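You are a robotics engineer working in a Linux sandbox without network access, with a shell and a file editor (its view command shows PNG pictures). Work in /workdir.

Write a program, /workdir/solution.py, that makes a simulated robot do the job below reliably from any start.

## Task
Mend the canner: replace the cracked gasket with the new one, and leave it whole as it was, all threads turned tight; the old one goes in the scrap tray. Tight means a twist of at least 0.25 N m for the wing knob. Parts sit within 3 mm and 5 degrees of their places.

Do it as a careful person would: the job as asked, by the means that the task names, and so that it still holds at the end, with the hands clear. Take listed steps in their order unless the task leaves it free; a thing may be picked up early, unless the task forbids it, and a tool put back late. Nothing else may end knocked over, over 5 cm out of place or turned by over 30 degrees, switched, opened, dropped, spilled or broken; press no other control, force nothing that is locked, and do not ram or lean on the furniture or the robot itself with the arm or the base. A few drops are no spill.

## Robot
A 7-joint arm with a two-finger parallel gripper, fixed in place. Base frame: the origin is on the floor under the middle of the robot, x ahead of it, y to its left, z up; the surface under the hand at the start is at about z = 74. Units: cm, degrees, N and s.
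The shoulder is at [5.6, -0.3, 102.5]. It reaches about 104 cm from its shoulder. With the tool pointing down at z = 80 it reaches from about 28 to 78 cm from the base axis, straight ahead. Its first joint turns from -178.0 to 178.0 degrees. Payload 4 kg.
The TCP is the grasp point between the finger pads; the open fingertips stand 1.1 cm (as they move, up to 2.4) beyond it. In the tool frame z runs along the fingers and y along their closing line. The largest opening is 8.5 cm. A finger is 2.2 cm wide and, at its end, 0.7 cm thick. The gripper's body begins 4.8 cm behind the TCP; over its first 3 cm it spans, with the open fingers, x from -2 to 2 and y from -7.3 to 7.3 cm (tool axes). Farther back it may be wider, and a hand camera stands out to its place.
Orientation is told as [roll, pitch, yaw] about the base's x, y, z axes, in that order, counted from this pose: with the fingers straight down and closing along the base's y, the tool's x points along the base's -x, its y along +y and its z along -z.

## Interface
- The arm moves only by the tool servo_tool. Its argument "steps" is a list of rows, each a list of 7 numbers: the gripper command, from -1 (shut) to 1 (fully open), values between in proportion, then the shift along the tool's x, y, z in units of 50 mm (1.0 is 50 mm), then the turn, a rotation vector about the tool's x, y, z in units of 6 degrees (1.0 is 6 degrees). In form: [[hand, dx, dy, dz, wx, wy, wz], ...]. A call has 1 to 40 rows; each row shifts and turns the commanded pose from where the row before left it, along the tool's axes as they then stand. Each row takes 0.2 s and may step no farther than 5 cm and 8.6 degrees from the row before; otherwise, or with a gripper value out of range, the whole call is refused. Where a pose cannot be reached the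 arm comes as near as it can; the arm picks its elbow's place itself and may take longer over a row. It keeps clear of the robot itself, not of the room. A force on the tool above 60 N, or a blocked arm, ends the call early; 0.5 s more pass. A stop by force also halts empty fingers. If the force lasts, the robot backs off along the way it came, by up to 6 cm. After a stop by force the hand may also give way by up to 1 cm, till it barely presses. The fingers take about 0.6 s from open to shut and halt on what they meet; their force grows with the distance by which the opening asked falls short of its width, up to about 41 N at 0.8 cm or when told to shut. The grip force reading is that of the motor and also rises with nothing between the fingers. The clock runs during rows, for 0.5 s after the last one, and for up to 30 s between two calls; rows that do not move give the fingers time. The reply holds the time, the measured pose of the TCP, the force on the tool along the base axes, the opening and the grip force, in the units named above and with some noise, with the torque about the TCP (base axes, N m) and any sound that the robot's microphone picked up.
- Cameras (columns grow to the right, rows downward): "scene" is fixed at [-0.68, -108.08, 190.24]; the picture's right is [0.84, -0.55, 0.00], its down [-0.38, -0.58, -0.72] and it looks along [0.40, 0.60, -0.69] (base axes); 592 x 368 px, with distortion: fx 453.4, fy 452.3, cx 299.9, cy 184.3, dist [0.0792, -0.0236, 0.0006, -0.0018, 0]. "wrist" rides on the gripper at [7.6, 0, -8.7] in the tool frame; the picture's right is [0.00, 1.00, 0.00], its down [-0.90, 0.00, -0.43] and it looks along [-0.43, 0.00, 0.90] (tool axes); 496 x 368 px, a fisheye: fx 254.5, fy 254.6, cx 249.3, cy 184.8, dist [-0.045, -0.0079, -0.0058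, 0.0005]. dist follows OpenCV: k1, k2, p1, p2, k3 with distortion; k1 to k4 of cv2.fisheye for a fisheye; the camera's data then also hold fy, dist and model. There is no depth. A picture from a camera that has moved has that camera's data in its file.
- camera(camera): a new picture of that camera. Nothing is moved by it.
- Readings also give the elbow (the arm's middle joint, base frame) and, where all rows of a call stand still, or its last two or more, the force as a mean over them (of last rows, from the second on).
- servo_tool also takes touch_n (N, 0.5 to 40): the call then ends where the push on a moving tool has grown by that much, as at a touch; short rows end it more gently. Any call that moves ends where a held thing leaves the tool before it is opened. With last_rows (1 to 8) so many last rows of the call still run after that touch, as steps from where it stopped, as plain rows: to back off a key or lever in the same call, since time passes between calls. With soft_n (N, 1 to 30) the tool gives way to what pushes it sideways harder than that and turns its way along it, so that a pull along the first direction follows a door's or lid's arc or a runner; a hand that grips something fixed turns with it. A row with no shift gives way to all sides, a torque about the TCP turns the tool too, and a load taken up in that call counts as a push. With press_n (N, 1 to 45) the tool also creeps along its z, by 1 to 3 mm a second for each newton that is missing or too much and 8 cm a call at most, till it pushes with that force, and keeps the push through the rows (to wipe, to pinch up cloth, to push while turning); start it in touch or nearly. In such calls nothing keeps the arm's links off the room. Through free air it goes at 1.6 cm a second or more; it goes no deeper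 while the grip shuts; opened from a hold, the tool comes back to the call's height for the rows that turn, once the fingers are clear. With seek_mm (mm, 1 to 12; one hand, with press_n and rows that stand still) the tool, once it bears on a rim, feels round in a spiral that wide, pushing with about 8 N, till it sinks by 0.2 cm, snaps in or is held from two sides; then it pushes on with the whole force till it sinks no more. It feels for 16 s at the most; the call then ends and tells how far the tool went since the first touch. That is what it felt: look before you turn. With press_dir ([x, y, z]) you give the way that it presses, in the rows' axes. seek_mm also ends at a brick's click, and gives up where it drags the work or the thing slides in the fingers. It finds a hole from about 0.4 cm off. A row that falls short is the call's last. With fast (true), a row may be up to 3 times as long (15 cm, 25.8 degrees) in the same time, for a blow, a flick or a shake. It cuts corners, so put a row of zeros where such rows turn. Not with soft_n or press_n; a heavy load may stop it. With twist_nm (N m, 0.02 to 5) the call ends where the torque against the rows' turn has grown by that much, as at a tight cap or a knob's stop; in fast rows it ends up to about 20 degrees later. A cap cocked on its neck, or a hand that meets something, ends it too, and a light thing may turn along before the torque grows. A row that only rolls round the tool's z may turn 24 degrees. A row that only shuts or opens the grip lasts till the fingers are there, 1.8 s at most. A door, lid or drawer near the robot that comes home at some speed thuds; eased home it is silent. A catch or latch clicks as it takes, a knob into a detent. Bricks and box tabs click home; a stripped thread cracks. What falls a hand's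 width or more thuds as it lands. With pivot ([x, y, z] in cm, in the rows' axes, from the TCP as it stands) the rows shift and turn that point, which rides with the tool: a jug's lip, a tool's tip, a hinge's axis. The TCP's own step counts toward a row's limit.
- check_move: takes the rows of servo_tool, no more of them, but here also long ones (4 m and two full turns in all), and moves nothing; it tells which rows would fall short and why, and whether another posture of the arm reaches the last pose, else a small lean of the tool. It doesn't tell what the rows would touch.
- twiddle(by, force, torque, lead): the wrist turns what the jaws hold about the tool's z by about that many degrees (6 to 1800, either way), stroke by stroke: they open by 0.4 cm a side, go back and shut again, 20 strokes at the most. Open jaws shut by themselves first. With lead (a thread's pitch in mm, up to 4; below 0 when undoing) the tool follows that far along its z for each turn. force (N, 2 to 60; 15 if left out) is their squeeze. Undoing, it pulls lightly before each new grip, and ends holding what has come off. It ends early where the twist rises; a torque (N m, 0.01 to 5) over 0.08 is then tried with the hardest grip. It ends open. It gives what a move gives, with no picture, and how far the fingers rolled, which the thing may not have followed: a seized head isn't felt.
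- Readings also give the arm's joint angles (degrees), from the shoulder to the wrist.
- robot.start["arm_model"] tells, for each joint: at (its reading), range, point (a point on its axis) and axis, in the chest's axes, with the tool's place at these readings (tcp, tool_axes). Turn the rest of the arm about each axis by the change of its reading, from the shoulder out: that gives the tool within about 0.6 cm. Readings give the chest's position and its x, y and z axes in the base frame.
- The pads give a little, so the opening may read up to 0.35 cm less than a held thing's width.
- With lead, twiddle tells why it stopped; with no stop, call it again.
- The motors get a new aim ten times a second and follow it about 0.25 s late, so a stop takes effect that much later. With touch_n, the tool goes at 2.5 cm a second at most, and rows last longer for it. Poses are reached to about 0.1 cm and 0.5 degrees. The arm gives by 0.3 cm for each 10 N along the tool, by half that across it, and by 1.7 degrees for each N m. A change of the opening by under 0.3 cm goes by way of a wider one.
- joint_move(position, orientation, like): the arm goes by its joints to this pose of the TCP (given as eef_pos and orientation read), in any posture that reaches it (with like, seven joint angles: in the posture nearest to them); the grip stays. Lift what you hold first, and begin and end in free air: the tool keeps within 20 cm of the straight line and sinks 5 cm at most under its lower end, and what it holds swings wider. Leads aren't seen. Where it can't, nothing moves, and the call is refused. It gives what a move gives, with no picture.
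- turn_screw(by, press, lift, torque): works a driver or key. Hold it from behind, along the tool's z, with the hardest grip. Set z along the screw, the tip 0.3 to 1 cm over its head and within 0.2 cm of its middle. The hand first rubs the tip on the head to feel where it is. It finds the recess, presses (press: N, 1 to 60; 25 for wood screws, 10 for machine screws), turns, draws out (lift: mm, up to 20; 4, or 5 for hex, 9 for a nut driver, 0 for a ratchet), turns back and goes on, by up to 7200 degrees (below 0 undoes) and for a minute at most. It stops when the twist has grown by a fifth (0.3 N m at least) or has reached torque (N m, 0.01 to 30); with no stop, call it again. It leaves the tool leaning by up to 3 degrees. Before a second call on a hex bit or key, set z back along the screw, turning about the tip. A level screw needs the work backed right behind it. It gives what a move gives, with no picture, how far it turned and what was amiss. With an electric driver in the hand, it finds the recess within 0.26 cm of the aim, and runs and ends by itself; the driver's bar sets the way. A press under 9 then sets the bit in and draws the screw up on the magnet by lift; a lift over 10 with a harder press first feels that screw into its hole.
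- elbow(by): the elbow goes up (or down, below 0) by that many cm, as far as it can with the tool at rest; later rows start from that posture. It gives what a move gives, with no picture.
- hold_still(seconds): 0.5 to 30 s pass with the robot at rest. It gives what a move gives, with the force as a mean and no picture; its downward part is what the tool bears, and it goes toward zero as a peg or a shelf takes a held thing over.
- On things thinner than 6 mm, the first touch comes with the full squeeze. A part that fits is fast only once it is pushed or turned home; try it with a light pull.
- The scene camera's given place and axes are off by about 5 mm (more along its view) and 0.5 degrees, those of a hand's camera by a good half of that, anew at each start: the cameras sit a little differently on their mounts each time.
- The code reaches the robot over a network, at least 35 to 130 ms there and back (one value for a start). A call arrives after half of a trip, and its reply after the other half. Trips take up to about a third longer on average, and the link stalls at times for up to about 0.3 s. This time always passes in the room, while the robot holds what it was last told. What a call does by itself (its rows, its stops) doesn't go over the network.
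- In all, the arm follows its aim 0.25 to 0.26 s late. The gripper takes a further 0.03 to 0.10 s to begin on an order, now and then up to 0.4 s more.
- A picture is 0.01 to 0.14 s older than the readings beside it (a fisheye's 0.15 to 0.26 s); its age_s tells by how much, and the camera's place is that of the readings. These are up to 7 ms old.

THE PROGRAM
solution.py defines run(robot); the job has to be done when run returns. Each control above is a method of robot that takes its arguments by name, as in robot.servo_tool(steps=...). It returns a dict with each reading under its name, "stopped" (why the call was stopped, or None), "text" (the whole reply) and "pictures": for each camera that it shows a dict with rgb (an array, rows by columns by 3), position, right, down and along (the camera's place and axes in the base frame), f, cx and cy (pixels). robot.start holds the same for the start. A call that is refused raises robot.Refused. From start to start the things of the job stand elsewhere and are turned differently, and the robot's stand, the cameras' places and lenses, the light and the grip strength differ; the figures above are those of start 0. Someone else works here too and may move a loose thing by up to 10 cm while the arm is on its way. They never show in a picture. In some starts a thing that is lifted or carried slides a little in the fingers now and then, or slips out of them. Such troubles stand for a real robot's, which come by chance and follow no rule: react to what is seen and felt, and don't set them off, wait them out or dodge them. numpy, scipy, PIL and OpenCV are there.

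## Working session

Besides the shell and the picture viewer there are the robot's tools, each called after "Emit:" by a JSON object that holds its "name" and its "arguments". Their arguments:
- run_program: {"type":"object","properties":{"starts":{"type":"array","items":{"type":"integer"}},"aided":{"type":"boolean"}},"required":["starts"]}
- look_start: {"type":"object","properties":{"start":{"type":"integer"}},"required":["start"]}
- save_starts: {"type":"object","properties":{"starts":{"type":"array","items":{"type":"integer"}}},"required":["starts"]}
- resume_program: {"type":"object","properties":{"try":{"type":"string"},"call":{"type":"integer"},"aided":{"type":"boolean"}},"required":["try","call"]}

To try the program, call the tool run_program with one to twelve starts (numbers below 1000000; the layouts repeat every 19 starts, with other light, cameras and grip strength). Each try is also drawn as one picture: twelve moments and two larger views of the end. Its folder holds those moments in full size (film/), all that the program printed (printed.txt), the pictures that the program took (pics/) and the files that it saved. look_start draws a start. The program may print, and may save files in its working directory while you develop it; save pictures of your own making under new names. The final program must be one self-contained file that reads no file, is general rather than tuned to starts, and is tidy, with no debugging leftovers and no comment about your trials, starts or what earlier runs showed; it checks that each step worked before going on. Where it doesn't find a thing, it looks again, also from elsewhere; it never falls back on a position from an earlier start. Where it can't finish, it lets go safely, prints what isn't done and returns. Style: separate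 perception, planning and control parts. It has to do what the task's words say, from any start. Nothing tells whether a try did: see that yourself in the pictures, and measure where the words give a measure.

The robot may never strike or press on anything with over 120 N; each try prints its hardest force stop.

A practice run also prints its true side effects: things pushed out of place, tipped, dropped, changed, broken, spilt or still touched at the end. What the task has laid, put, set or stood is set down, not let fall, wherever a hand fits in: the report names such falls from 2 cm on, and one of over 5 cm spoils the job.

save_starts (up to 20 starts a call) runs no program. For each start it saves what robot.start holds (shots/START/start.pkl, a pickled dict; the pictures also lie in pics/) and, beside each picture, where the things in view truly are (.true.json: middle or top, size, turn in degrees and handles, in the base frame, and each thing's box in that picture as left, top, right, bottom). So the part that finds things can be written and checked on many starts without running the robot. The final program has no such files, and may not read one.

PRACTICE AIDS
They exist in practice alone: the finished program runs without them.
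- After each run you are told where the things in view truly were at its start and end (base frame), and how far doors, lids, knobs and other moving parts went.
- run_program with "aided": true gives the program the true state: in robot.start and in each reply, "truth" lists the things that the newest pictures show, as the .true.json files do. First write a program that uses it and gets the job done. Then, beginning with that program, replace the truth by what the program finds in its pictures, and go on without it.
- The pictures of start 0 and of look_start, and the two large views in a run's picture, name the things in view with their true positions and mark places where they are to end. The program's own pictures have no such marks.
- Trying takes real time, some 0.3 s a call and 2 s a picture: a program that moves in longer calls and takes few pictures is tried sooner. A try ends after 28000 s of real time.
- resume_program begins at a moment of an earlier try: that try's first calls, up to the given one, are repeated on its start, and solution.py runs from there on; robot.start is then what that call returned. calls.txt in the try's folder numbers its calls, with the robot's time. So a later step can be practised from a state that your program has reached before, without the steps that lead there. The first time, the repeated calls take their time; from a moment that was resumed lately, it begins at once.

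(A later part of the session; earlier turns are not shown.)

```bash
cd /workdir && cat src/e_plan.py src/f_arm.py
```

```text
# =============================================================================
# Planning: reach, free room, places and ways
# =============================================================================

SHOULDER = np.array([5.8, 0.0, 102.5])
UPPER_ARM, FOREARM, WRIST_HEIGHT = 42.0, 31.4, 30.0
ARM_FOLDED, ARM_REACH, MOST_WRIST_BEND = 26.0, 72.0, 110.0
NEAREST = 29.0          # to the shoulder, for work at ease
TALL = TABLE + 28       # what stands on the table and isn't part of the job may be this high
HIGH = TALL + 10        # from here up the empty hand may swing freely

# Things as sets of upright discs: x, y, radius, bottom and top in the thing's own frame.
LUG_PLACES = about_studs([[0, 0, 0]])[:, :2]
LID_DISCS = np.array([[0, 0, radius, 0, top] for radius, top in
                      ((FLANGE_RADIUS, FLANGE_HEIGHT), (10.0, 1.8), (9.3, 4), (8.3, HANDLE_HEIGHT))]
                     + [[x, y, 1.8, 0, FLANGE_HEIGHT] for x, y in LUG_PLACES])
POT_DISCS = np.array([[x, y, 2.5, -2, 5] for x, y in LUG_PLACES] + [[0, 0, POT_RADIUS, -RIM_HEIGHT, RING_HEIGHT]]
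                     + [[x, y, 2.6, -5, 0] for x, y, _ in box((-12, 12), (-2, 2), (0,))])
RING_DISCS = np.array([[0, 0, RING_OUTER, 0, RING_HEIGHT]])
KNOB_DISCS = np.array([[0, 0, WING_REACH, 0, KNOB_HEIGHT]])
TRAY_DISCS = np.array([[x, y, 3.2, 0, TRAY_HEIGHT] for x, y, _ in box(*[np.linspace(-10.8, 10.8, 5)] * 2, (0,))])
HAND_DISCS = np.array([[0, 0, 3.0, -2.4, 60], [0, 0, 5.2, 2.0, 60], [0, 5.3, 2.6, 4.5, 60],
                       [0, -5.3, 2.6, 4.5, 60], [-7.8, 0, 4.0, 6.5, 60]])
DISCS = dict(pot=POT_DISCS, lid=LID_DISCS, gasket=RING_DISCS, knob=KNOB_DISCS, tray=TRAY_DISCS, hand=HAND_DISCS)

# Finer shapes, for getting the fingers in between things.
BARE_STUDS = [[x, y, *size] for x, y in LUG_PLACES for size in ((1.6, -2, RING_HEIGHT), (0.5, 0, STUD_HEIGHT))]
TRAY_RIM = [[*point[:2] * min(1.25, (TRAY_HALF - 0.4) / np.abs(point).max()), 0.7, 0, TRAY_HEIGHT]
            for point in circle(TRAY_HALF + 0.7, 0, 120)]
FINE_DISCS = dict(DISCS, pot=np.vstack([BARE_STUDS, POT_DISCS[3:]]),
                  gasket=np.array([[x, y, 0.65, 0, RING_HEIGHT] for x, y, _ in circle(RING_RADIUS, 0, 80)]),
                  tray=np.vstack([TRAY_RIM, [0, 0, TRAY_HALF, 0, TRAY_FLOOR]]))


def azimuth(place):
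    return bearing(np.asarray(place)[..., :2] - SHOULDER[:2])


def facing(place, yaw, period=180, middle=180):
    """The equivalent yaw that is nearest to middle, counted from the arm's direction.

    At 180 the wrist joint is in the middle of its range and the camera on the far side of the hand.
    """
    wanted = azimuth(place) + middle
    return wanted + wrap(yaw - wanted, period)


def shoulder_to_wrist(pose):
    return placed(pose, WRIST_HEIGHT * UP) - SHOULDER


def overtaxes_arm(pose):
    """Whether the wrist would be too far off or, with the elbow up, bent too sharply."""
    wrist = shoulder_to_wrist(pose)
    length = np.linalg.norm(wrist)
    dip = np.arccos(np.clip((FOREARM ** 2 + length ** 2 - UPPER_ARM ** 2) / (2 * FOREARM * length), -1, 1))
    slope = np.arcsin(wrist[2] / length) - dip
    forearm = np.cos(slope) * heading(bearing(wrist)) + np.sin(slope) * UP
    return length > ARM_REACH or np.degrees(np.arccos(-forearm @ axes_of(pose)[:, 2])) > MOST_WRIST_BEND


def in_reach(pose):
    return not overtaxes_arm(pose) and np.linalg.norm(shoulder_to_wrist(pose)) >= ARM_FOLDED


def leaning_out(pose):
    """The pose with the fingers leaning outward just as much as the arm needs to reach it."""
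    step = np.concatenate([np.zeros(4), 0.5 * heading(azimuth(pose) - 90)[:2]])
    for _ in range(100):
        if not overtaxes_arm(pose):
            break
        pose = pose + step
    return pose


def discs_at(kind, poses, fine=False):
    """A thing's discs in the base frame, for one upright pose or an array of them."""
    own = (FINE_DISCS if fine else DISCS)[kind]
    poses = np.asarray(poses)[..., None, :]
    centres = poses[..., :3] + own[:, :1] * heading(poses[..., 3]) + own[:, 1:2] * heading(poses[..., 3] + 90)
    radii = np.broadcast_to(own[:, 2:3], centres[..., 2:].shape)
    return np.concatenate([centres[..., :2], radii, centres[..., 2:] + own[:, 3:]], -1)


def line(start, end, stride=2.0):
    count = int(max(np.linalg.norm((end - start)[:3]) / stride, abs(end[3] - start[3]) / 10)) + 2
    return np.linspace(start, end, count)


def kind_of(name):
    """A "new gasket" is a gasket, and a "first knob" a knob."""
    return name.split()[-1]


def shortfall(value, wanted):
    return np.maximum(wanted - value, 0)


def excess(value, limit):
    return np.maximum(value - limit, 0)


class Scene:
    """The table top and the things on it, as they were last seen."""

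    def __init__(self, grid, bare, things):
        """bare tells for each point of the 1 cm grid whether it is table with no stranger on it."""
        self.grid, self.bare, self.things = grid, bare, things
        kernel = np.ones((5, 5), np.uint8)
        strangers = cv2.dilate(opened(cv2.erode(hull_of(bare), kernel) & ~bare, 5), kernel) & ~bare
        self._footing, self._strangers = (cv2.distanceTransform(m.astype(np.uint8), cv2.DIST_L2, 0) - 0.5
                                          for m in (bare, 1 - strangers))

    def imagining(self, changes):
        """A copy in which things stand elsewhere, or are gone (None)."""
        other = copy.copy(self)
        other.things = {name: pose for name, pose in {**self.things, **changes}.items() if pose is not None}
        return other

    def _read(self, layer, places):
        cells = np.round(np.asarray(places)[..., :2] - self.grid[0, 0, :2]).astype(int)
        cells = np.clip(cells, 0, np.array(layer.shape) - 1)
        return layer[cells[..., 0], cells[..., 1]]

    def footing(self, places):
        """How far the bare table extends round each place."""
        return self._read(self._footing, places)

    def to_strangers(self, places):
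        return self._read(self._strangers, places)

    def room(self, kind, poses, skip=(), headroom=1.0):
        """The clearance of a thing at each of the poses from all but the skipped things."""
        own = discs_at(kind, poses)
        clear = np.where(own[..., 3] < TALL, self.to_strangers(own) - own[..., 2], 99.0)
        for name, pose in self.things.items():
            if name not in skip:
                other = discs_at(kind_of(name), pose)
                apart = gap(own[..., None, :], other) - own[..., 2:3] - other[:, 2]
                level = (own[..., 3:4] < other[:, 4] + headroom) & (own[..., 4:5] + headroom > other[:, 3])
                clear = np.minimum(clear, np.where(level, apart, 99.0).min(axis=-1))
        return clear.min(axis=-1)

    def other_knobs(self, name):
        """The poses of the other two knobs; those that aren't loose are on their studs."""
        return [self.things.get(other, pose_at(stud, KNOB_SEAT))
                for other, stud in zip(KNOBS, studs_of(self.things["pot"])) if other != name]

    def grounds(self, name):
        """Where a loose knob may be: on the table, or on the rim of the lid."""
        pot, lid = self.things["pot"], self.things["lid"]

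        def vacant(places, z):
            return np.all([(gap(places, knob) > 2.8) | (abs(knob[2] - z) > 6) for knob in self.other_knobs(name)], 0)

        def on_table(places):
            outside = np.minimum(gap(places, pot), gap(places, lid)) > POT_RADIUS + 0.6
            return vacant(places, TABLE) & outside & (self.footing(places) > 0)

        def on_lid(places):
            return vacant(places, lid[2]) & (np.abs(gap(places, lid) - FLANGE_RADIUS) < 3.2)

        canner = [np.vstack([circle(radius, z, 24) for z in heights]) + [x, y, 0]
                  for kind in ("pot", "lid") for x, y, radius, *heights in discs_at(kind, self.things[kind], True)]
        return [Ground(TABLE, on_table, canner), Ground(lid[2] + FLANGE_HEIGHT, on_lid, [])]

    def places(self, z, yaws, distances, footing, spacing=2):
        """Upright poses over the table, within a range of distances from the shoulder."""
        points = self.grid[::spacing, ::spacing].reshape(-1, 3)
        distance = gap(points, SHOULDER)
        points = points[(distance >= distances[0]) & (distance <= distances[1]) & (self.footing(points) > footing)]
        return np.vstack([np.column_stack([points + z * UP, np.tile([yaw, 0, 0], (len(points), 1))]) for yaw in yaws])


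def cheapest(poses, cost, fits):
    """The best of the fitting poses and its cost, or None at an infinite cost."""
    if not fits.any():
        return None, np.inf
    return poses[fits][cost[fits].argmin()], cost[fits].min()


def plan_rest(scene, name, yaws, near, spacing=1):
    """A free place on the table for the lid or a gasket, and its cost."""
    kind = kind_of(name)
    poses = scene.places(TABLE, yaws, (33, 66 if kind == "lid" else 72), 11.0, spacing)
    room = np.min([scene.room(kind, raised(poses, dz), (name,)) for dz in (0, RIM_HEIGHT - 1.5)], axis=0)
    cost = (0.1 * gap(poses, near) + 0.03 * np.abs(poses[:, 3] - near[3]) + 3 * shortfall(room, 3.5)
            + 1.5 * shortfall(scene.footing(poses), 14) + excess(gap(poses, SHOULDER), 62))
    return cheapest(poses, cost, room > 1.0)


def plan_lid_rest(scene, spacing=1):
    pot = unwound(scene.things["pot"], scene.things["lid"][3])
    return plan_rest(scene, "lid", pot[3] + np.array([0, -30, 30, 60]), pot, spacing)


def plan_knob_rest(scene, name, near):
    """A free place on the table for a knob, with its wings turned so that the hand fits in."""
    poses = scene.places(TABLE, (0, 45, 90, 135), (31, 66), 4.5)
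    poses[:, 3] = facing(poses, poses[:, 3])
    room = np.minimum(scene.room("knob", poses, (name,)), scene.room("hand", raised(poses, KNOB_GRIP), (name,)))
    cost = 0.15 * gap(poses, near) + 2 * shortfall(room, 4.5) + shortfall(scene.footing(poses), 10)
    return cheapest(poses, cost, room > 1.0)[0]


def plan_slide(scene, goal):
    """Poses along which the canner can be slid to the goal, or None."""
    start, own = scene.things["pot"], ("pot", "lid")
    needed = min(1.5, scene.room("pot", np.array([start, goal]), own).min() - 0.4)
    offsets = np.arange(-12, 13, 4)
    for detour in sorted(box(offsets, offsets, (0,)), key=np.linalg.norm):
        via = (start + goal) / 2 + np.concatenate([detour, np.zeros(3)])
        poses = np.vstack([line(start, via), line(via, goal)])
        if (gap(via, SHOULDER) <= max(gap(start, SHOULDER), gap(goal, SHOULDER))
                and scene.footing(poses).min() > 9 and scene.room("pot", poses, own).min() >= needed):
            return [via, goal]
    return None


def plan_work_place(scene):
    """A pose of the canner at which the hand can turn all three knobs and that leaves room for the lid."""
    home = scene.things["pot"]
    poses = scene.places(RIM, home[3] + np.arange(-60, 61, 20), (38, 60), 13.5)
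    studs = discs_at("pot", poses)[:, :3]
    farthest, nearest = gap(studs, SHOULDER).max(axis=1), gap(studs, SHOULDER).min(axis=1)
    room, sweep = scene.room("pot", poses, ("pot", "lid")), scene.to_strangers(studs).min(axis=1)
    cost = (0.3 * gap(poses, home) + 0.08 * np.abs(poses[:, 3] - home[3]) + 2 * excess(farthest, 63.5)
            + 2 * shortfall(room, 3) + shortfall(sweep, 14) + shortfall(nearest, 35))
    open_ = (farthest < 66.5) & (nearest > 31) & (room > 1.2) & (sweep > 12)
    best, best_cost = None, np.inf
    while open_.any() and cost[open_].min() < best_cost:
        pose, own_cost = cheapest(poses, cost, open_)
        open_ &= (gap(poses, pose) > 2.1) | (np.abs(poses[:, 3] - pose[3]) > 21)
        total = own_cost + plan_lid_rest(scene.imagining({"pot": pose}), spacing=2)[1]
        if total < best_cost and plan_slide(scene, pose):
            best, best_cost = pose, total
    return best


def plan_gasket_rest(scene):
    """A place for the new gasket that leaves a work place for the canner, or None."""
    name = "new gasket"
    work = plan_work_place(scene.imagining({name: None}))
    if work is None:
        return None
    lid = plan_lid_rest(scene.imagining({name: None, "pot": work}))[0]
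    reserved = {"work pot": work, "passing pot": (work + scene.things["pot"]) / 2, "resting lid": lid}
    return plan_rest(scene.imagining(reserved), name, (0,), scene.things[name])[0]


def ring_grips(scene, name, ring):
    """The ways of holding a gasket at a pose across its cord, as poses of the hand, and their costs."""
    angles, sides = box(np.arange(0, 360, 10), (90, -90), (0,)).T[:2]
    places = placed(ring, RING_RADIUS * heading(angles - ring[3])) + RING_GRIP * UP
    hands = np.column_stack([places, facing(places, angles + sides, 360), 0 * angles, 0 * angles])
    under = [other for other in ("pot", "tray") if gap(scene.things[other], ring) < 6]
    room = scene.room("hand", hands, [name, *under], headroom=0)
    if "pot" in under:
        room = np.minimum(room, np.min([gap(hands, stud) for stud in studs_of(scene.things["pot"])], axis=0) - 5)
    if "tray" in under:
        room = np.minimum(room, 1.5 + np.abs(wrap(angles - scene.things["tray"][3], 90)) / 20)
    wrist, distance = np.abs(hands[:, 3] - azimuth(hands) - 180), gap(hands, SHOULDER)
    possible = np.array([in_reach(raised(hand, 3)) for hand in hands]) & (wrist < 125) & (room > 0.3)
    possible &= distance >= NEAREST
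    cost = (0.02 * wrist + 0.1 * excess(wrist, 80) + 2 * shortfall(room, 3)
            + 0.5 * shortfall(distance, 34) + 0.5 * excess(distance, 60))
    return hands, np.where(possible, cost, np.inf)


def plan_gasket_move(scene, name, goal):
    """The hand's pose for taking a gasket, and the gasket's pose when it is laid down at the goal."""
    ring = scene.things[name]
    (takes, take_cost), (puts, put_cost) = ring_grips(scene, name, ring), ring_grips(scene, name, goal)
    turn = puts[:, 3] - takes[:, 3:4]
    same_side = np.indices(turn.shape).sum(axis=0) % 2 == 0
    cost = np.where(same_side, take_cost[:, None] + put_cost + 0.01 * np.abs(turn), np.inf)
    if np.isinf(cost.min()):
        raise Trouble(f"the hand can't get at the {name}")
    take, put = np.unravel_index(cost.argmin(), cost.shape)
    return takes[take], pose_at(goal, goal[2], ring[3] + turn[take, put])


def plan_escape(scene, name, pose):
    """The least level shift that takes a lifted thing out from under the pot's lugs and handles."""
    shifts = np.array(sorted(box(np.arange(-8, 9), np.arange(-8, 9), (0,)), key=np.linalg.norm))
    shifts = np.hstack([shifts, np.zeros_like(shifts)])
    room = np.min([scene.room(kind_of(name), raised(pose, z - pose[2]) + shifts, (name,), headroom=0.5)
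                   for z in (pose[2], RIM - 1.5)], axis=0)
    return shifts[np.argmax(np.minimum(room, 1.5))]


def plan_knob_grip(scene, name):
    """The hand's pose for taking a knob by its hub, or None unless it stands on the table with room round it."""
    knob = scene.things[name]
    if tilt_of(knob) > 0 or knob[2] > TABLE + 0.1 or not NEAREST < gap(knob, SHOULDER) < 70:
        return None
    hands = np.array([pose_at(knob, TABLE + KNOB_GRIP, facing(knob, knob[3] + half, 360)) for half in (0, 180)])
    wrist = np.abs(hands[:, 3] - azimuth(knob) - 180)
    room = scene.room("hand", hands, (name,), headroom=0)
    return cheapest(hands, 0.01 * wrist + 8 * shortfall(room, 1.0), (wrist < 140) & (room > 0))[0]


def plan_handle_grip(lids):
    """The hand's poses for taking the lid's handle through a series of poses, with the wrist at ease."""
    hands = np.array([[*placed(lid, LID_GRIP * UP), *lid[3:]] for lid in lids])
    options = [turned(hands, facing(hands[0], hands[0, 3] + half, 360) - hands[0, 3]) for half in (0, 180)]
    return min(options, key=lambda poses: np.abs(poses[:, 3] - azimuth(poses) - 180).max())


def plan_viewpoint(scene, place, z):
    """A pose of the hand over a place, at least so high, from which it can look with any yaw."""
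    outward = max(NEAREST + 2 - gap(place, SHOULDER), 0) - excess(gap(place, SHOULDER), 70)
    for height in np.arange(z, max(z + 1, HIGH), 1.5):
        pose = pose_at(place[:3] + outward * heading(azimuth(place)), height, azimuth(place) + 180)
        if scene.room("hand", np.array([turned(pose, a) for a in (-90, 0, 90)]), headroom=2.0).min() > 1.0:
            break
    return pose


def plan_way(scene, start, end, load=None):
    """Poses that take the hand, and a load (name, pose at the start), over or round all things.

    The way goes up, across and down. Both ends are taken to be clear above.
    """
    skip = () if load is None else (load[0],)
    sideways = np.concatenate([heading(bearing(end - start) + 90), np.zeros(3)])
    lowest = max(start[2], end[2])
    options = itertools.product(np.arange(lowest, max(lowest + 1, TALL + 12), 2.0), (0, -5, 5, -10, 10, -16, 16))
    for z, detour in sorted(options, key=lambda option: option[0] + 0.4 * abs(option[1])):
        first, last = raised(start, z - start[2]), raised(end, z - end[2])
        via = (first + last) / 2 + detour * sideways
        hands = np.vstack([line(first, via), line(via, last)])
        room = scene.room("hand", hands, skip, headroom=2.0).min()
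        if load is not None:
            loads = np.array([carried(load[1], start, hand) for hand in hands])
            room = min(room, scene.room(kind_of(load[0]), loads, skip, headroom=2.0).min())
        if room > 1.5 and gap(hands, SHOULDER).min() >= min(NEAREST, gap(start, SHOULDER), gap(end, SHOULDER)) - 0.1:
            return [first, via, last, end] if detour else [first, last, end]
    raise Trouble("there is no free way for the hand")


# =============================================================================
# Control: the arm
# =============================================================================

ROWS_PER_CALL, SHIFT_UNIT, TURN_UNIT, FULL_OPENING = 40, 5.0, 6.0, 8.5
MOST_TURN = 7.5     # in one row
SHUT = 0.0


def tool_step(before, after):
    """The shift and the turn, along the tool's axes, from one pose to the next."""
    axes = axes_of(before) @ TOOL_DOWN
    turn = Rotation.from_matrix(axes.T @ axes_of(after) @ TOOL_DOWN).as_rotvec(degrees=True)
    return axes.T @ (after - before)[:3], turn


def rows_for(change, stride, turn):
    rows = max(np.linalg.norm(change[:3]) / stride, (abs(change[3]) + tilt_of(change)) / turn)
    return max(1, int(np.ceil(rows - 1e-6)))


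class Motion:
    """Rows for servo_tool, built on from a commanded pose and opening."""

    def __init__(self, pose, opening):
        self.pose, self.opening = pose, opening
        self.rows, self.aims = [], []

    def step(self, pose):
        shift, turn = tool_step(self.pose, pose)
        row = np.concatenate([[2 * self.opening / FULL_OPENING - 1], shift / SHIFT_UNIT, turn / TURN_UNIT])
        self.rows.append(np.round(row, 6).tolist())
        self.aims.append((pose, self.opening))
        self.pose = pose
        return self

    def wait(self):
        return self.step(self.pose)

    def fingers(self, opening):
        self.opening = opening
        return self.wait()

    def roll(self, angle, per_row=22.5):
        count = int(np.ceil(abs(angle) / per_row - 1e-6))
        for _ in range(count):
            self.step(turned(self.pose, angle / count))
        return self

    def by(self, change, stride=0.5, turn=MOST_TURN):
        """An even move."""
        count = rows_for(change, stride, turn)
        for _ in range(count):
            self.step(self.pose + change / count)
        return self

    def up(self, dz, stride=0.5):
        return self.by(raised(np.zeros(6), dz), stride)

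    def to(self, pose, stride=3.8, turn=MOST_TURN):
        """A straight move that starts and ends gently; the hand leans where it couldn't reach upright."""
        start, change = self.pose, leaning_out(pose) - self.pose
        if np.abs(np.delete(change, 3)).max() < 1e-3:
            return self.roll(change[3], 2.5 * turn)
        lengths = np.array([0.5] + [1.0] * rows_for(change, 1.2 * stride, 1.2 * turn) + [0.5])
        for part in np.cumsum(lengths) / lengths.sum():
            self.by(leaning_out(start + part * change) - self.pose, 1.2 * stride, MOST_TURN)
        return self


class Arm:
    """Runs motions and keeps the commanded pose (aim) and the latest readings."""

    def __init__(self, robot):
        self.robot, self.optics = robot, Optics()
        self._note(robot.start)
        self.aim, self.asked_opening = self.pose, min(self.opening, FULL_OPENING)

    def _note(self, reply):
        position = np.array(reply["eef_pos"], float)
        axes = Rotation.from_euler("xyz", reply["orientation"], degrees=True).as_matrix()
        self.joints, self.elbow = reply["joint angles"], np.array(reply["elbow"], float)
        self.pose = pose_of(position, axes, azimuth(position) + 180 + self.joints[6])
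        self.opening = reply["opening"]
        self.pull = -(reply.get("mean force") or reply["wrist_force"])[2]

    def motion(self):
        return Motion(self.aim, self.asked_opening)

    def run(self, motion, **options):
        """Carries out a motion. Tells whether it ended early on what the options ask for."""
        for first in range(0, len(motion.rows), ROWS_PER_CALL):
            rows = motion.rows[first:first + ROWS_PER_CALL]
            reply = self.robot.servo_tool(steps=rows, **options)
            self._note(reply)
            self.aim, self.asked_opening = motion.aims[first + len(rows) - 1]
            stopped = reply["stopped"] or ""
            short = any(key.startswith("out of reach") for key in reply)
            astray = np.abs(self.aim - self.pose) > [2, 2, 2, 8, 8, 8]
            if stopped or short or astray.any() or "press_n" in options:
                self.aim = self.pose
            if "left the tool" in stopped:
                raise Dropped()
            if "blocked" in stopped or "limit" in stopped:
                raise Trouble(f"the arm met something ({stopped})")
            if short:
                raise FellShort("a pose is out of the arm's reach")
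            if stopped:
                return True
        return False

    def swing(self, pose):
        """Goes by the joints to a pose high above the table, in the posture with most play in each joint."""
        pose = leaning_out(pose)
        angles = Rotation.from_matrix(axes_of(pose)).as_euler("xyz", degrees=True)
        posture = [azimuth(pose), 20, 0, 70, 0, 85, pose[3] - azimuth(pose) - 180]
        reply = self.robot.joint_move(position=pose[:3].tolist(), orientation=angles.tolist(),
                                      like=np.round(posture, 1).tolist())
        self._note(reply)
        if reply["stopped"]:
            self.aim = self.pose
            raise Trouble(f"the arm met something ({reply['stopped']})")
        self.aim = unwound(pose, self.pose[3])

    @property
    def is_wound_up(self):
        """Whether the first joint points far from the hand, so that it may run into its end."""
        return abs(self.joints[0] - azimuth(self.pose)) > 75

    def raise_elbow(self):
        """Brings back an elbow that has wandered to one side."""
        if abs((self.elbow - SHOULDER) @ heading(azimuth(self.pose) + 90)) > 16:
            self._note(self.robot.elbow(by=20))

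    def follow(self, poses, opening=None, stride=3.8, turn=MOST_TURN):
        motion = self.motion()
        if opening is not None:
            motion.opening = opening
        for pose in poses:
            if not np.allclose(leaning_out(pose), motion.pose, atol=0.02):
                motion.to(pose, stride, turn).wait()
        self.run(motion.wait())

    def settle(self, pose, tolerance=0.07, tries=3):
        """Takes out what friction in the joints leaves between the hand and a pose."""
        for _ in range(tries):
            error = pose - self.pose
            if np.linalg.norm(error[:3]) < tolerance and abs(error[3]) < 0.25:
                return
            self.run(self.motion().by(np.clip(error, -1, 1) * [0.7, 0.7, 0.7, 1, 0, 0]))

    def fingers(self, opening):
        self.run(self.motion().fingers(opening))

    def lower(self, z, touch, stride=0.3):
        """Goes down to a height. Tells whether it touched something on the way."""
        return self.run(self.motion().up(z - self.pose[2], stride), touch_n=touch)

    def look(self):
        return View(self.robot.camera(camera="wrist")["pictures"]["wrist"], self.optics, self.pose, self.opening)
```

```bash
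cd /workdir && cat src/g_bench.py src/h_knobs.py
```

```text
# =============================================================================
# Control: looking for things and handling them
# =============================================================================

# For each kind: the opening before taking it, its width between the pads, the touch that sets it down
# and the opening that lets it go.
Handling = namedtuple("Handling", "opening widths touch release")
HANDLING = dict(lid=Handling(5.0, (1.8, 2.6), 5.0, 5.0),
                gasket=Handling(3.0, (0.6, 1.4), 3.0, 2.4),
                knob=Handling(4.8, (1.9, 2.7), 2.0, 4.5))
SURVEY_HEIGHT, SURVEY_LEAN = 120.0, -25.0
VIEW_DISTANCE, KNOB_VIEW, LOWEST_VIEW = 15.3, 9.0, 101.0
TABLE_MIDDLE = pose_at((55, 0), TABLE)
HOVER = 4.5     # above a grip


class Bench:
    """Moves the hand among the things and keeps the scene up to date."""

    def __init__(self, robot):
        self.arm = Arm(robot)
        self.things = {}        # their poses, by name
        self.scene = None
        self.overview = []      # the pictures of the last survey
        self.views = []         # the pictures in which a thing was last located
        self.load = None        # the name of the thing in the fingers
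        self._hold = None       # its pose and the hand's at one moment

    # --- looking ---

    @property
    def looking_opening(self):
        return FULL_OPENING if self.load is None else SHUT

    def sweep(self, variant=0):
        """Pictures of the whole table from high up; each variant takes them from other places."""
        x, shift = ((46, 0), (42, 8), (50, -7))[variant % 3]
        self.rise(self.looking_opening)
        views = []
        for y in sorted(np.array([-32, -11, 10, 31]) + shift, reverse=bool(self.arm.pose[1] > 0)):
            self.arm.swing(np.array([x, y, SURVEY_HEIGHT, 180, 0, SURVEY_LEAN]))
            views.append(self.arm.look())
        return views

    def finder(self, name):
        if name in KNOBS:
            return partial(find_loose_knob, grounds=self.scene.grounds(name))
        return {"lid": find_lid, "pot": find_open_pot, "tray": find_tray, "old gasket": find_old_gasket,
                "new gasket": partial(find_gasket, COLOURS["new gasket"])}[name]

    def survey(self):
        """Finds the things that lie on the table, and maps the free room."""
        first = not self.things
        missing = ["lid", "new gasket", "tray"] if first else [n for n, p in self.things.items() if p[2] < RIM - 5]
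        for attempt in range(3):
            self.overview = self.sweep(attempt)
            if first:
                self.arm.optics.balance(self.overview)
            for name in list(missing):
                areas = [(self.things[name], 2), (self.things[name], 14)] if name in self.things else []
                for near, reach in areas + [(TABLE_MIDDLE, 75)]:
                    pose = self.finder(name)(self.overview, near, reach)
                    if pose is not None:
                        self.things[name] = pose
                        missing.remove(name)
                        break
            if not missing:
                break
        if first and missing:
            raise Trouble(f"the {missing[0]} can't be found")
        if first:
            self.note_canner(self.things["lid"])
        self.map_table()

    def note_canner(self, lid):
        self.things.update(lid=pose_at(lid, LID_SEAT, lid[3]), pot=pose_at(lid, RIM, lid[3]))

    def map_table(self):
        flat = [discs_at(kind_of(name), pose)[:, :3] for name, pose in self.things.items() if pose[2] < RIM - 5]
        grid = grid_of((10, 110), (-85, 85), 1.0)
        before = True if self.scene is None else self.scene.bare
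        bare = bare_table(self.overview, grid, self.things["pot"], np.vstack(flat), before)
        self.scene = Scene(grid, bare, self.things)

    def views_over(self, place, z, turns=(0,)):
        pose = plan_viewpoint(self.scene, place, z)
        views = []
        for turn in sorted(turns, key=lambda angle: abs(pose[3] + angle - self.arm.aim[3])):
            self.go(turned(pose, turn), self.looking_opening)
            views.append(self.arm.look())
        return views

    def views_round_canner(self):
        pot = self.things["pot"]
        sides = [pot[:3] + 15 * heading(azimuth(pot) + angle) for angle in (-95, 0, 95)]
        return [view for side in sides for view in self.views_over(side, LOWEST_VIEW)]

    def locate(self, name, turns=(0,)):
        """Looks at a thing from above, where it was last seen, and failing that from elsewhere."""
        things, find = self.things, self.finder(name)
        for attempt in attempts(5, f"the {name} can't be found"):
            near = things[name]
            height = near[2] + KNOB_VIEW if name in KNOBS else max(near[2] + VIEW_DISTANCE, LOWEST_VIEW)
            self.views = self.views_over(near, height, np.add(turns, 25 * (attempt % 2)))
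            for reach in (2, 14):
                pose = find(self.views, near, reach)
                if pose is not None:
                    break
            seen_well = pose is not None and gap(pose, near) < 5 and abs(pose[2] - near[2]) < 5
            for look in (partial(self.sweep, attempt), self.views_round_canner):
                if pose is None:
                    pose = find(look(), pose_at(TABLE_MIDDLE, TABLE, near[3]), 75)
            if pose is not None:
                things[name] = pose
            if seen_well:
                return pose

    def locate_canner(self, calibrate=False):
        """The pose of the pot, from its lid."""
        lid = self.locate("lid", (-90, 90))
        if abs(lid[2] - LID_SEAT) > 1.5:
            raise Trouble("the lid isn't on the pot")
        if calibrate:
            more = self.views_over(lid, lid[2] + 12, (30,)) + self.views_over(lid, lid[2] + 21, (-30,))
            lid = calibrate_camera(self.views + more, lid)
        self.note_canner(lid)
        return self.things["pot"]

    # --- handling ---

    @property
    def load_pose(self):
        return carried(*self._hold, self.arm.pose)

    def hand_for(self, pose):
        """The hand's pose that puts the load at a pose."""
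        thing, hand = self._hold
        return carried(hand, thing, pose)

    def rise(self, opening=None):
        with suppress(FellShort):
            self.arm.follow([raised(self.arm.aim, shortfall(self.arm.aim[2], HIGH))], opening)

    def go(self, pose, opening=None):
        """Takes the hand, and its load, clear of all things to a pose."""
        for attempt in attempts(3, "the arm can't reach a place"):
            if self.load is None and (attempt or self.arm.is_wound_up or self.arm.aim[2] >= HIGH):
                self.rise()
                self.arm.swing(raised(pose, shortfall(pose[2], HIGH)))
            else:
                self.arm.raise_elbow()
            with suppress(FellShort):
                if self.load is None:
                    return self.arm.follow(plan_way(self.scene, self.arm.aim, pose), opening)
                way = plan_way(self.scene, self.arm.aim, pose, (self.load, self.load_pose))
                return self.arm.follow(way, stride=2.8, turn=6.0)

    def close_in(self, way, opening):
        """Brings the open fingers down a way to a grip. Tells whether they got there untouched."""
        self.go(way[0], opening)
        motion = self.arm.motion()
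        for pose in way[1:]:
            motion.to(pose, stride=0.6)
        with suppress(FellShort):
            if not self.arm.run(motion, touch_n=6):
                self.arm.settle(way[-1], tries=2)
                return True
        self.back_out(way)
        return False

    def back_out(self, way):
        self.arm.follow([pose for pose in way[::-1] if pose[2] > self.arm.pose[2] + 0.5], stride=1.5)

    def take(self, name, hand):
        """Grips a thing. Tells whether the fingers have it."""
        handling = HANDLING[kind_of(name)]
        if not self.close_in([raised(hand, HOVER), hand], handling.opening):
            return False
        self.arm.fingers(SHUT)
        if not handling.widths[0] < self.arm.opening < handling.widths[1]:
            self.let_go(max(handling.opening, min(self.arm.opening + 1.5, FULL_OPENING)))
            return False
        self.hold(name, self.things[name])
        return True

    def hold(self, name, pose):
        self.load, self._hold = name, (pose, self.arm.pose)

    def lift(self, height):
        self.arm.run(self.arm.motion().up(0.6, 0.3).up(height - 0.6, 1.0).wait())
        self.check_grip()

    def check_grip(self):
        if self.arm.opening < 0.4:
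            raise Dropped()

    def look_at_load(self):
        """Measures how the load lies in the fingers. Returns how far it has slid."""
        self.check_grip()
        expected = self.load_pose
        pose = find_held(self.load, self.arm.look(), expected)
        if pose is None:
            return np.inf
        self.hold(self.load, pose)
        return np.linalg.norm((pose - expected)[:3])

    def bring(self, pose, hover=1.0):
        """Carries the load to a pose in the air, allowing for how it lies in the fingers."""
        self.go(self.hand_for(raised(pose, hover)))
        self.look_at_load()
        touch = HANDLING[kind_of(self.load)].touch
        if not self.arm.run(self.arm.motion().to(self.hand_for(pose), stride=0.45).wait(), touch_n=touch + 2):
            self.arm.settle(self.hand_for(pose))

    def set_down(self, z):
        """Lowers the load till it bears. Returns how far above the height z it then stands."""
        touch = HANDLING[kind_of(self.load)].touch
        self.arm.lower(self.arm.pose[2] + z - 1.3 - self.load_pose[2], touch, stride=0.2)
        self.check_grip()
        return self.load_pose[2] - z

    def put(self, pose):
        """Sets the load down at a pose and lets it go, unless it bears too early or not at all. Tells which."""
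        self.bring(raised(pose, 1.0), hover=2.5)
        if not -1.0 < self.set_down(pose[2]) < 0.8:
            self.lift(3.0)
            return False
        name, rest = self.load, self.load_pose
        self.let_go(HANDLING[kind_of(name)].release)
        self.things[name] = pose_at(rest, pose[2], rest[3])
        return True

    def put_away(self, plan):
        """Sets the load down on the table, at a place that plan finds in a scene."""
        tried = {}
        for attempt in attempts(4, f"the {self.load} can't be set down"):
            rest = plan(self.scene.imagining(tried))
            if rest is None:
                raise Trouble(f"there is no room for the {self.load}")
            if self.put(rest):
                return
            tried[f"obstacle {attempt} knob"] = rest

    def drag(self, poses):
        """Slides the load over the table through a series of poses, easing its weight, and lets it go."""
        hands = [raised(self.hand_for(pose), 0.4) for pose in poses]
        self.arm.run(self.arm.motion().up(0.4).wait())
        motion = self.arm.motion()
        for hand in hands:
            motion.to(hand, stride=1.0, turn=2.0)
        if not self.arm.run(motion, touch_n=25):
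            self.arm.settle(pose_at(hands[-1], self.arm.pose[2], hands[-1][3]), tolerance=0.06, tries=8)
        self.things[self.load] = pose_at(self.load_pose, poses[-1][2], self.load_pose[3])
        self.arm.run(self.arm.motion().by(self.arm.pose - self.arm.aim).wait())
        self.let_go(HANDLING[kind_of(self.load)].release)

    def let_go(self, opening):
        self.load = None
        self.arm.run(self.arm.motion().fingers(opening).to(raised(self.arm.aim, HOVER), stride=1.3).wait())

    def lose_load(self):
        """After a slip the thing is to be sought below the hand."""
        if self.load is not None:
            pose = self.load_pose
            over_pot = pose[2] > RIM - 1 and gap(pose, self.things["pot"]) < (15 if self.load in KNOBS else 6)
            self.things[self.load] = pose_at(pose, LID_SEAT if over_pot else TABLE, pose[3])
        self.let_go(HANDLING["knob"].release)

    def take_awkwardly(self, name, way, width):
        """Grips a knob at the end of a way and comes back along it. Tells whether the fingers have the knob."""
        if self.close_in(way, width + FINGER_PLAY):
            self.arm.fingers(SHUT)
            if abs(self.arm.opening - width) < 0.7:
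                self.hold(name, self.things[name])
            else:
                self.arm.fingers(max(width, self.arm.opening) + FINGER_PLAY)
            self.back_out(way)
            self.check_grip()
        return self.load is not None

    def put_awkwardly(self, way):
        """Sets the load on the table at the end of a way, by feel."""
        self.go(way[0])
        touch = HANDLING["knob"].touch
        if not self.arm.run(self.arm.motion().to(raised(way[-1], 1.0), stride=1.0).wait(), touch_n=touch + 2):
            self.arm.lower(way[-1][2] - 1.0, touch, stride=0.15)
        self.things[self.load] = pose_at(self.load_pose, TABLE)
        self.let_go(self.arm.opening + FINGER_PLAY + 0.4)
        self.rise()


# =============================================================================
# Control: the wing knobs
# =============================================================================

STROKE_OPENING = 6.4        # the fingers pass round the wings
STROKE_FROM, STROKE_TO = 90, 270    # the hand's yaw, counted from the arm's direction
SNUG, TIGHT = 0.15, 0.40    # N m
THREAD_TURNS = (STUD_TOP - 0.1 - KNOB_SEAT) / PITCH


class Stud:
    """Runs a wing knob up and down one stud, half a turn at a stroke."""

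    def __init__(self, bench, place):
        self.bench, self.arm = bench, bench.arm
        self.place = pose_at(place, KNOB_SEAT)
        self.low, self.high = azimuth(place) + STROKE_FROM, azimuth(place) + STROKE_TO

    def _reach_round_knob(self, middle):
        """Finds the seated knob and puts the open fingers beside its hub, at a yaw near middle."""
        yaw = facing(self.place, self.bench.things["pot"][3], middle=middle)
        hand = pose_at(self.place, KNOB_SEAT + KNOB_GRIP, yaw)
        for attempt in attempts(4, "the hand can't get at a knob"):
            self.bench.go(turned(raised(hand, HOVER), 30 * (attempt % 2)), STROKE_OPENING)
            knob = find_standing_knob(self.arm.look(), self.place, 0.3)
            if knob is not None:
                hand = pose_at(knob, hand[2], facing(knob, knob[3], middle=middle))
                if self.bench.close_in([raised(hand, HOVER), hand], STROKE_OPENING):
                    return

    def _is_on_thread(self):
        """Pulls lightly at the knob in the fingers."""
        for _ in range(6):
            self.arm.run(self.arm.motion().up(0.15).wait().wait())
            if self.arm.pull > 2.0:
                return True
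        return False

    def _regrip(self, axis, rise, yaw):
        """Opens the fingers and swings them round the wings to the start of a stroke."""
        motion = self.arm.motion().fingers(STROKE_OPENING)
        level = pose_at(axis, KNOB_SEAT + KNOB_GRIP + rise, motion.pose[3])
        self.arm.run(motion.by(level - motion.pose).roll(yaw - level[3]))

    def unscrew(self):
        """Ends with the knob in the fingers, off the thread. Returns its pose."""
        self._reach_round_knob(middle=STROKE_FROM + 45)
        axis, turns = self.arm.aim, 0.0
        for stroke in attempts(24, "a knob won't come off its stud"):
            angle = self.high - self.arm.aim[3]
            self.arm.run(self.arm.motion().fingers(SHUT).roll(angle, 22.5 if stroke else 9.0))
            if self.arm.opening < 0.4:
                raise Trouble("the fingers have missed a knob")
            turns += angle / 360
            if turns > THREAD_TURNS - 2.5 and not self._is_on_thread():
                return raised(self.arm.pose, -KNOB_GRIP)
            self._regrip(axis, PITCH * min(turns, THREAD_TURNS), self.low)

    def start_thread(self, feel):
        """Sets the knob in the fingers on the stud and turns it. Tells whether the thread has taken."""
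        bench, arm = self.bench, self.arm
        angle = 280 if feel else 200
        skew = bench.load_pose[3] - arm.pose[3]
        bench.bring(pose_at(self.place, STUD_TOP + 0.5, (self.low + self.high + angle) / 2 + skew))
        bench.set_down(STUD_TOP)
        if feel:
            arm.run(arm.motion().wait().wait(), press_n=8, seek_mm=6)
        knob, hand = bench.load_pose, arm.aim
        motion = arm.motion()
        for part in np.linspace(0, angle, angle // 8 + 1)[1:]:
            motion.step(carried(hand, pose_at(knob, 0), pose_at(knob, 0, -part)))
        arm.run(motion, press_n=4)
        if not self._is_on_thread():
            return False
        self.place, bench.load = pose_at(bench.load_pose, KNOB_SEAT), None
        return True

    def run_down(self):
        """Turns the started knob till it is snug."""
        turns = 0.5
        for _ in attempts(24, "a knob won't come down to its seat"):
            start = self.high + 20 - (self.high + 20 - self.arm.pose[3]) % 180
            self._regrip(self.place, PITCH * max(THREAD_TURNS - turns, 0), start)
            pace = 22.5 if turns < THREAD_TURNS - 1.0 else 8.0
            resisted = self.arm.run(self.arm.motion().fingers(SHUT).roll(self.low - start, pace), twist_nm=SNUG)
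            turns += (start - self.arm.pose[3]) / 360
            if resisted and turns > THREAD_TURNS - 1.5:
                return self.bench.let_go(STROKE_OPENING)

    def tighten(self):
        for _ in attempts(6, "a knob doesn't get tight"):
            self._reach_round_knob(middle=STROKE_TO - 60)
            self.arm.fingers(SHUT)
            gripped = self.arm.opening > HUB_RADIUS
            tight = gripped and self.arm.run(self.arm.motion().roll(-80, 4.0), twist_nm=TIGHT)
            self.bench.let_go(STROKE_OPENING)
            if tight:
                return
```

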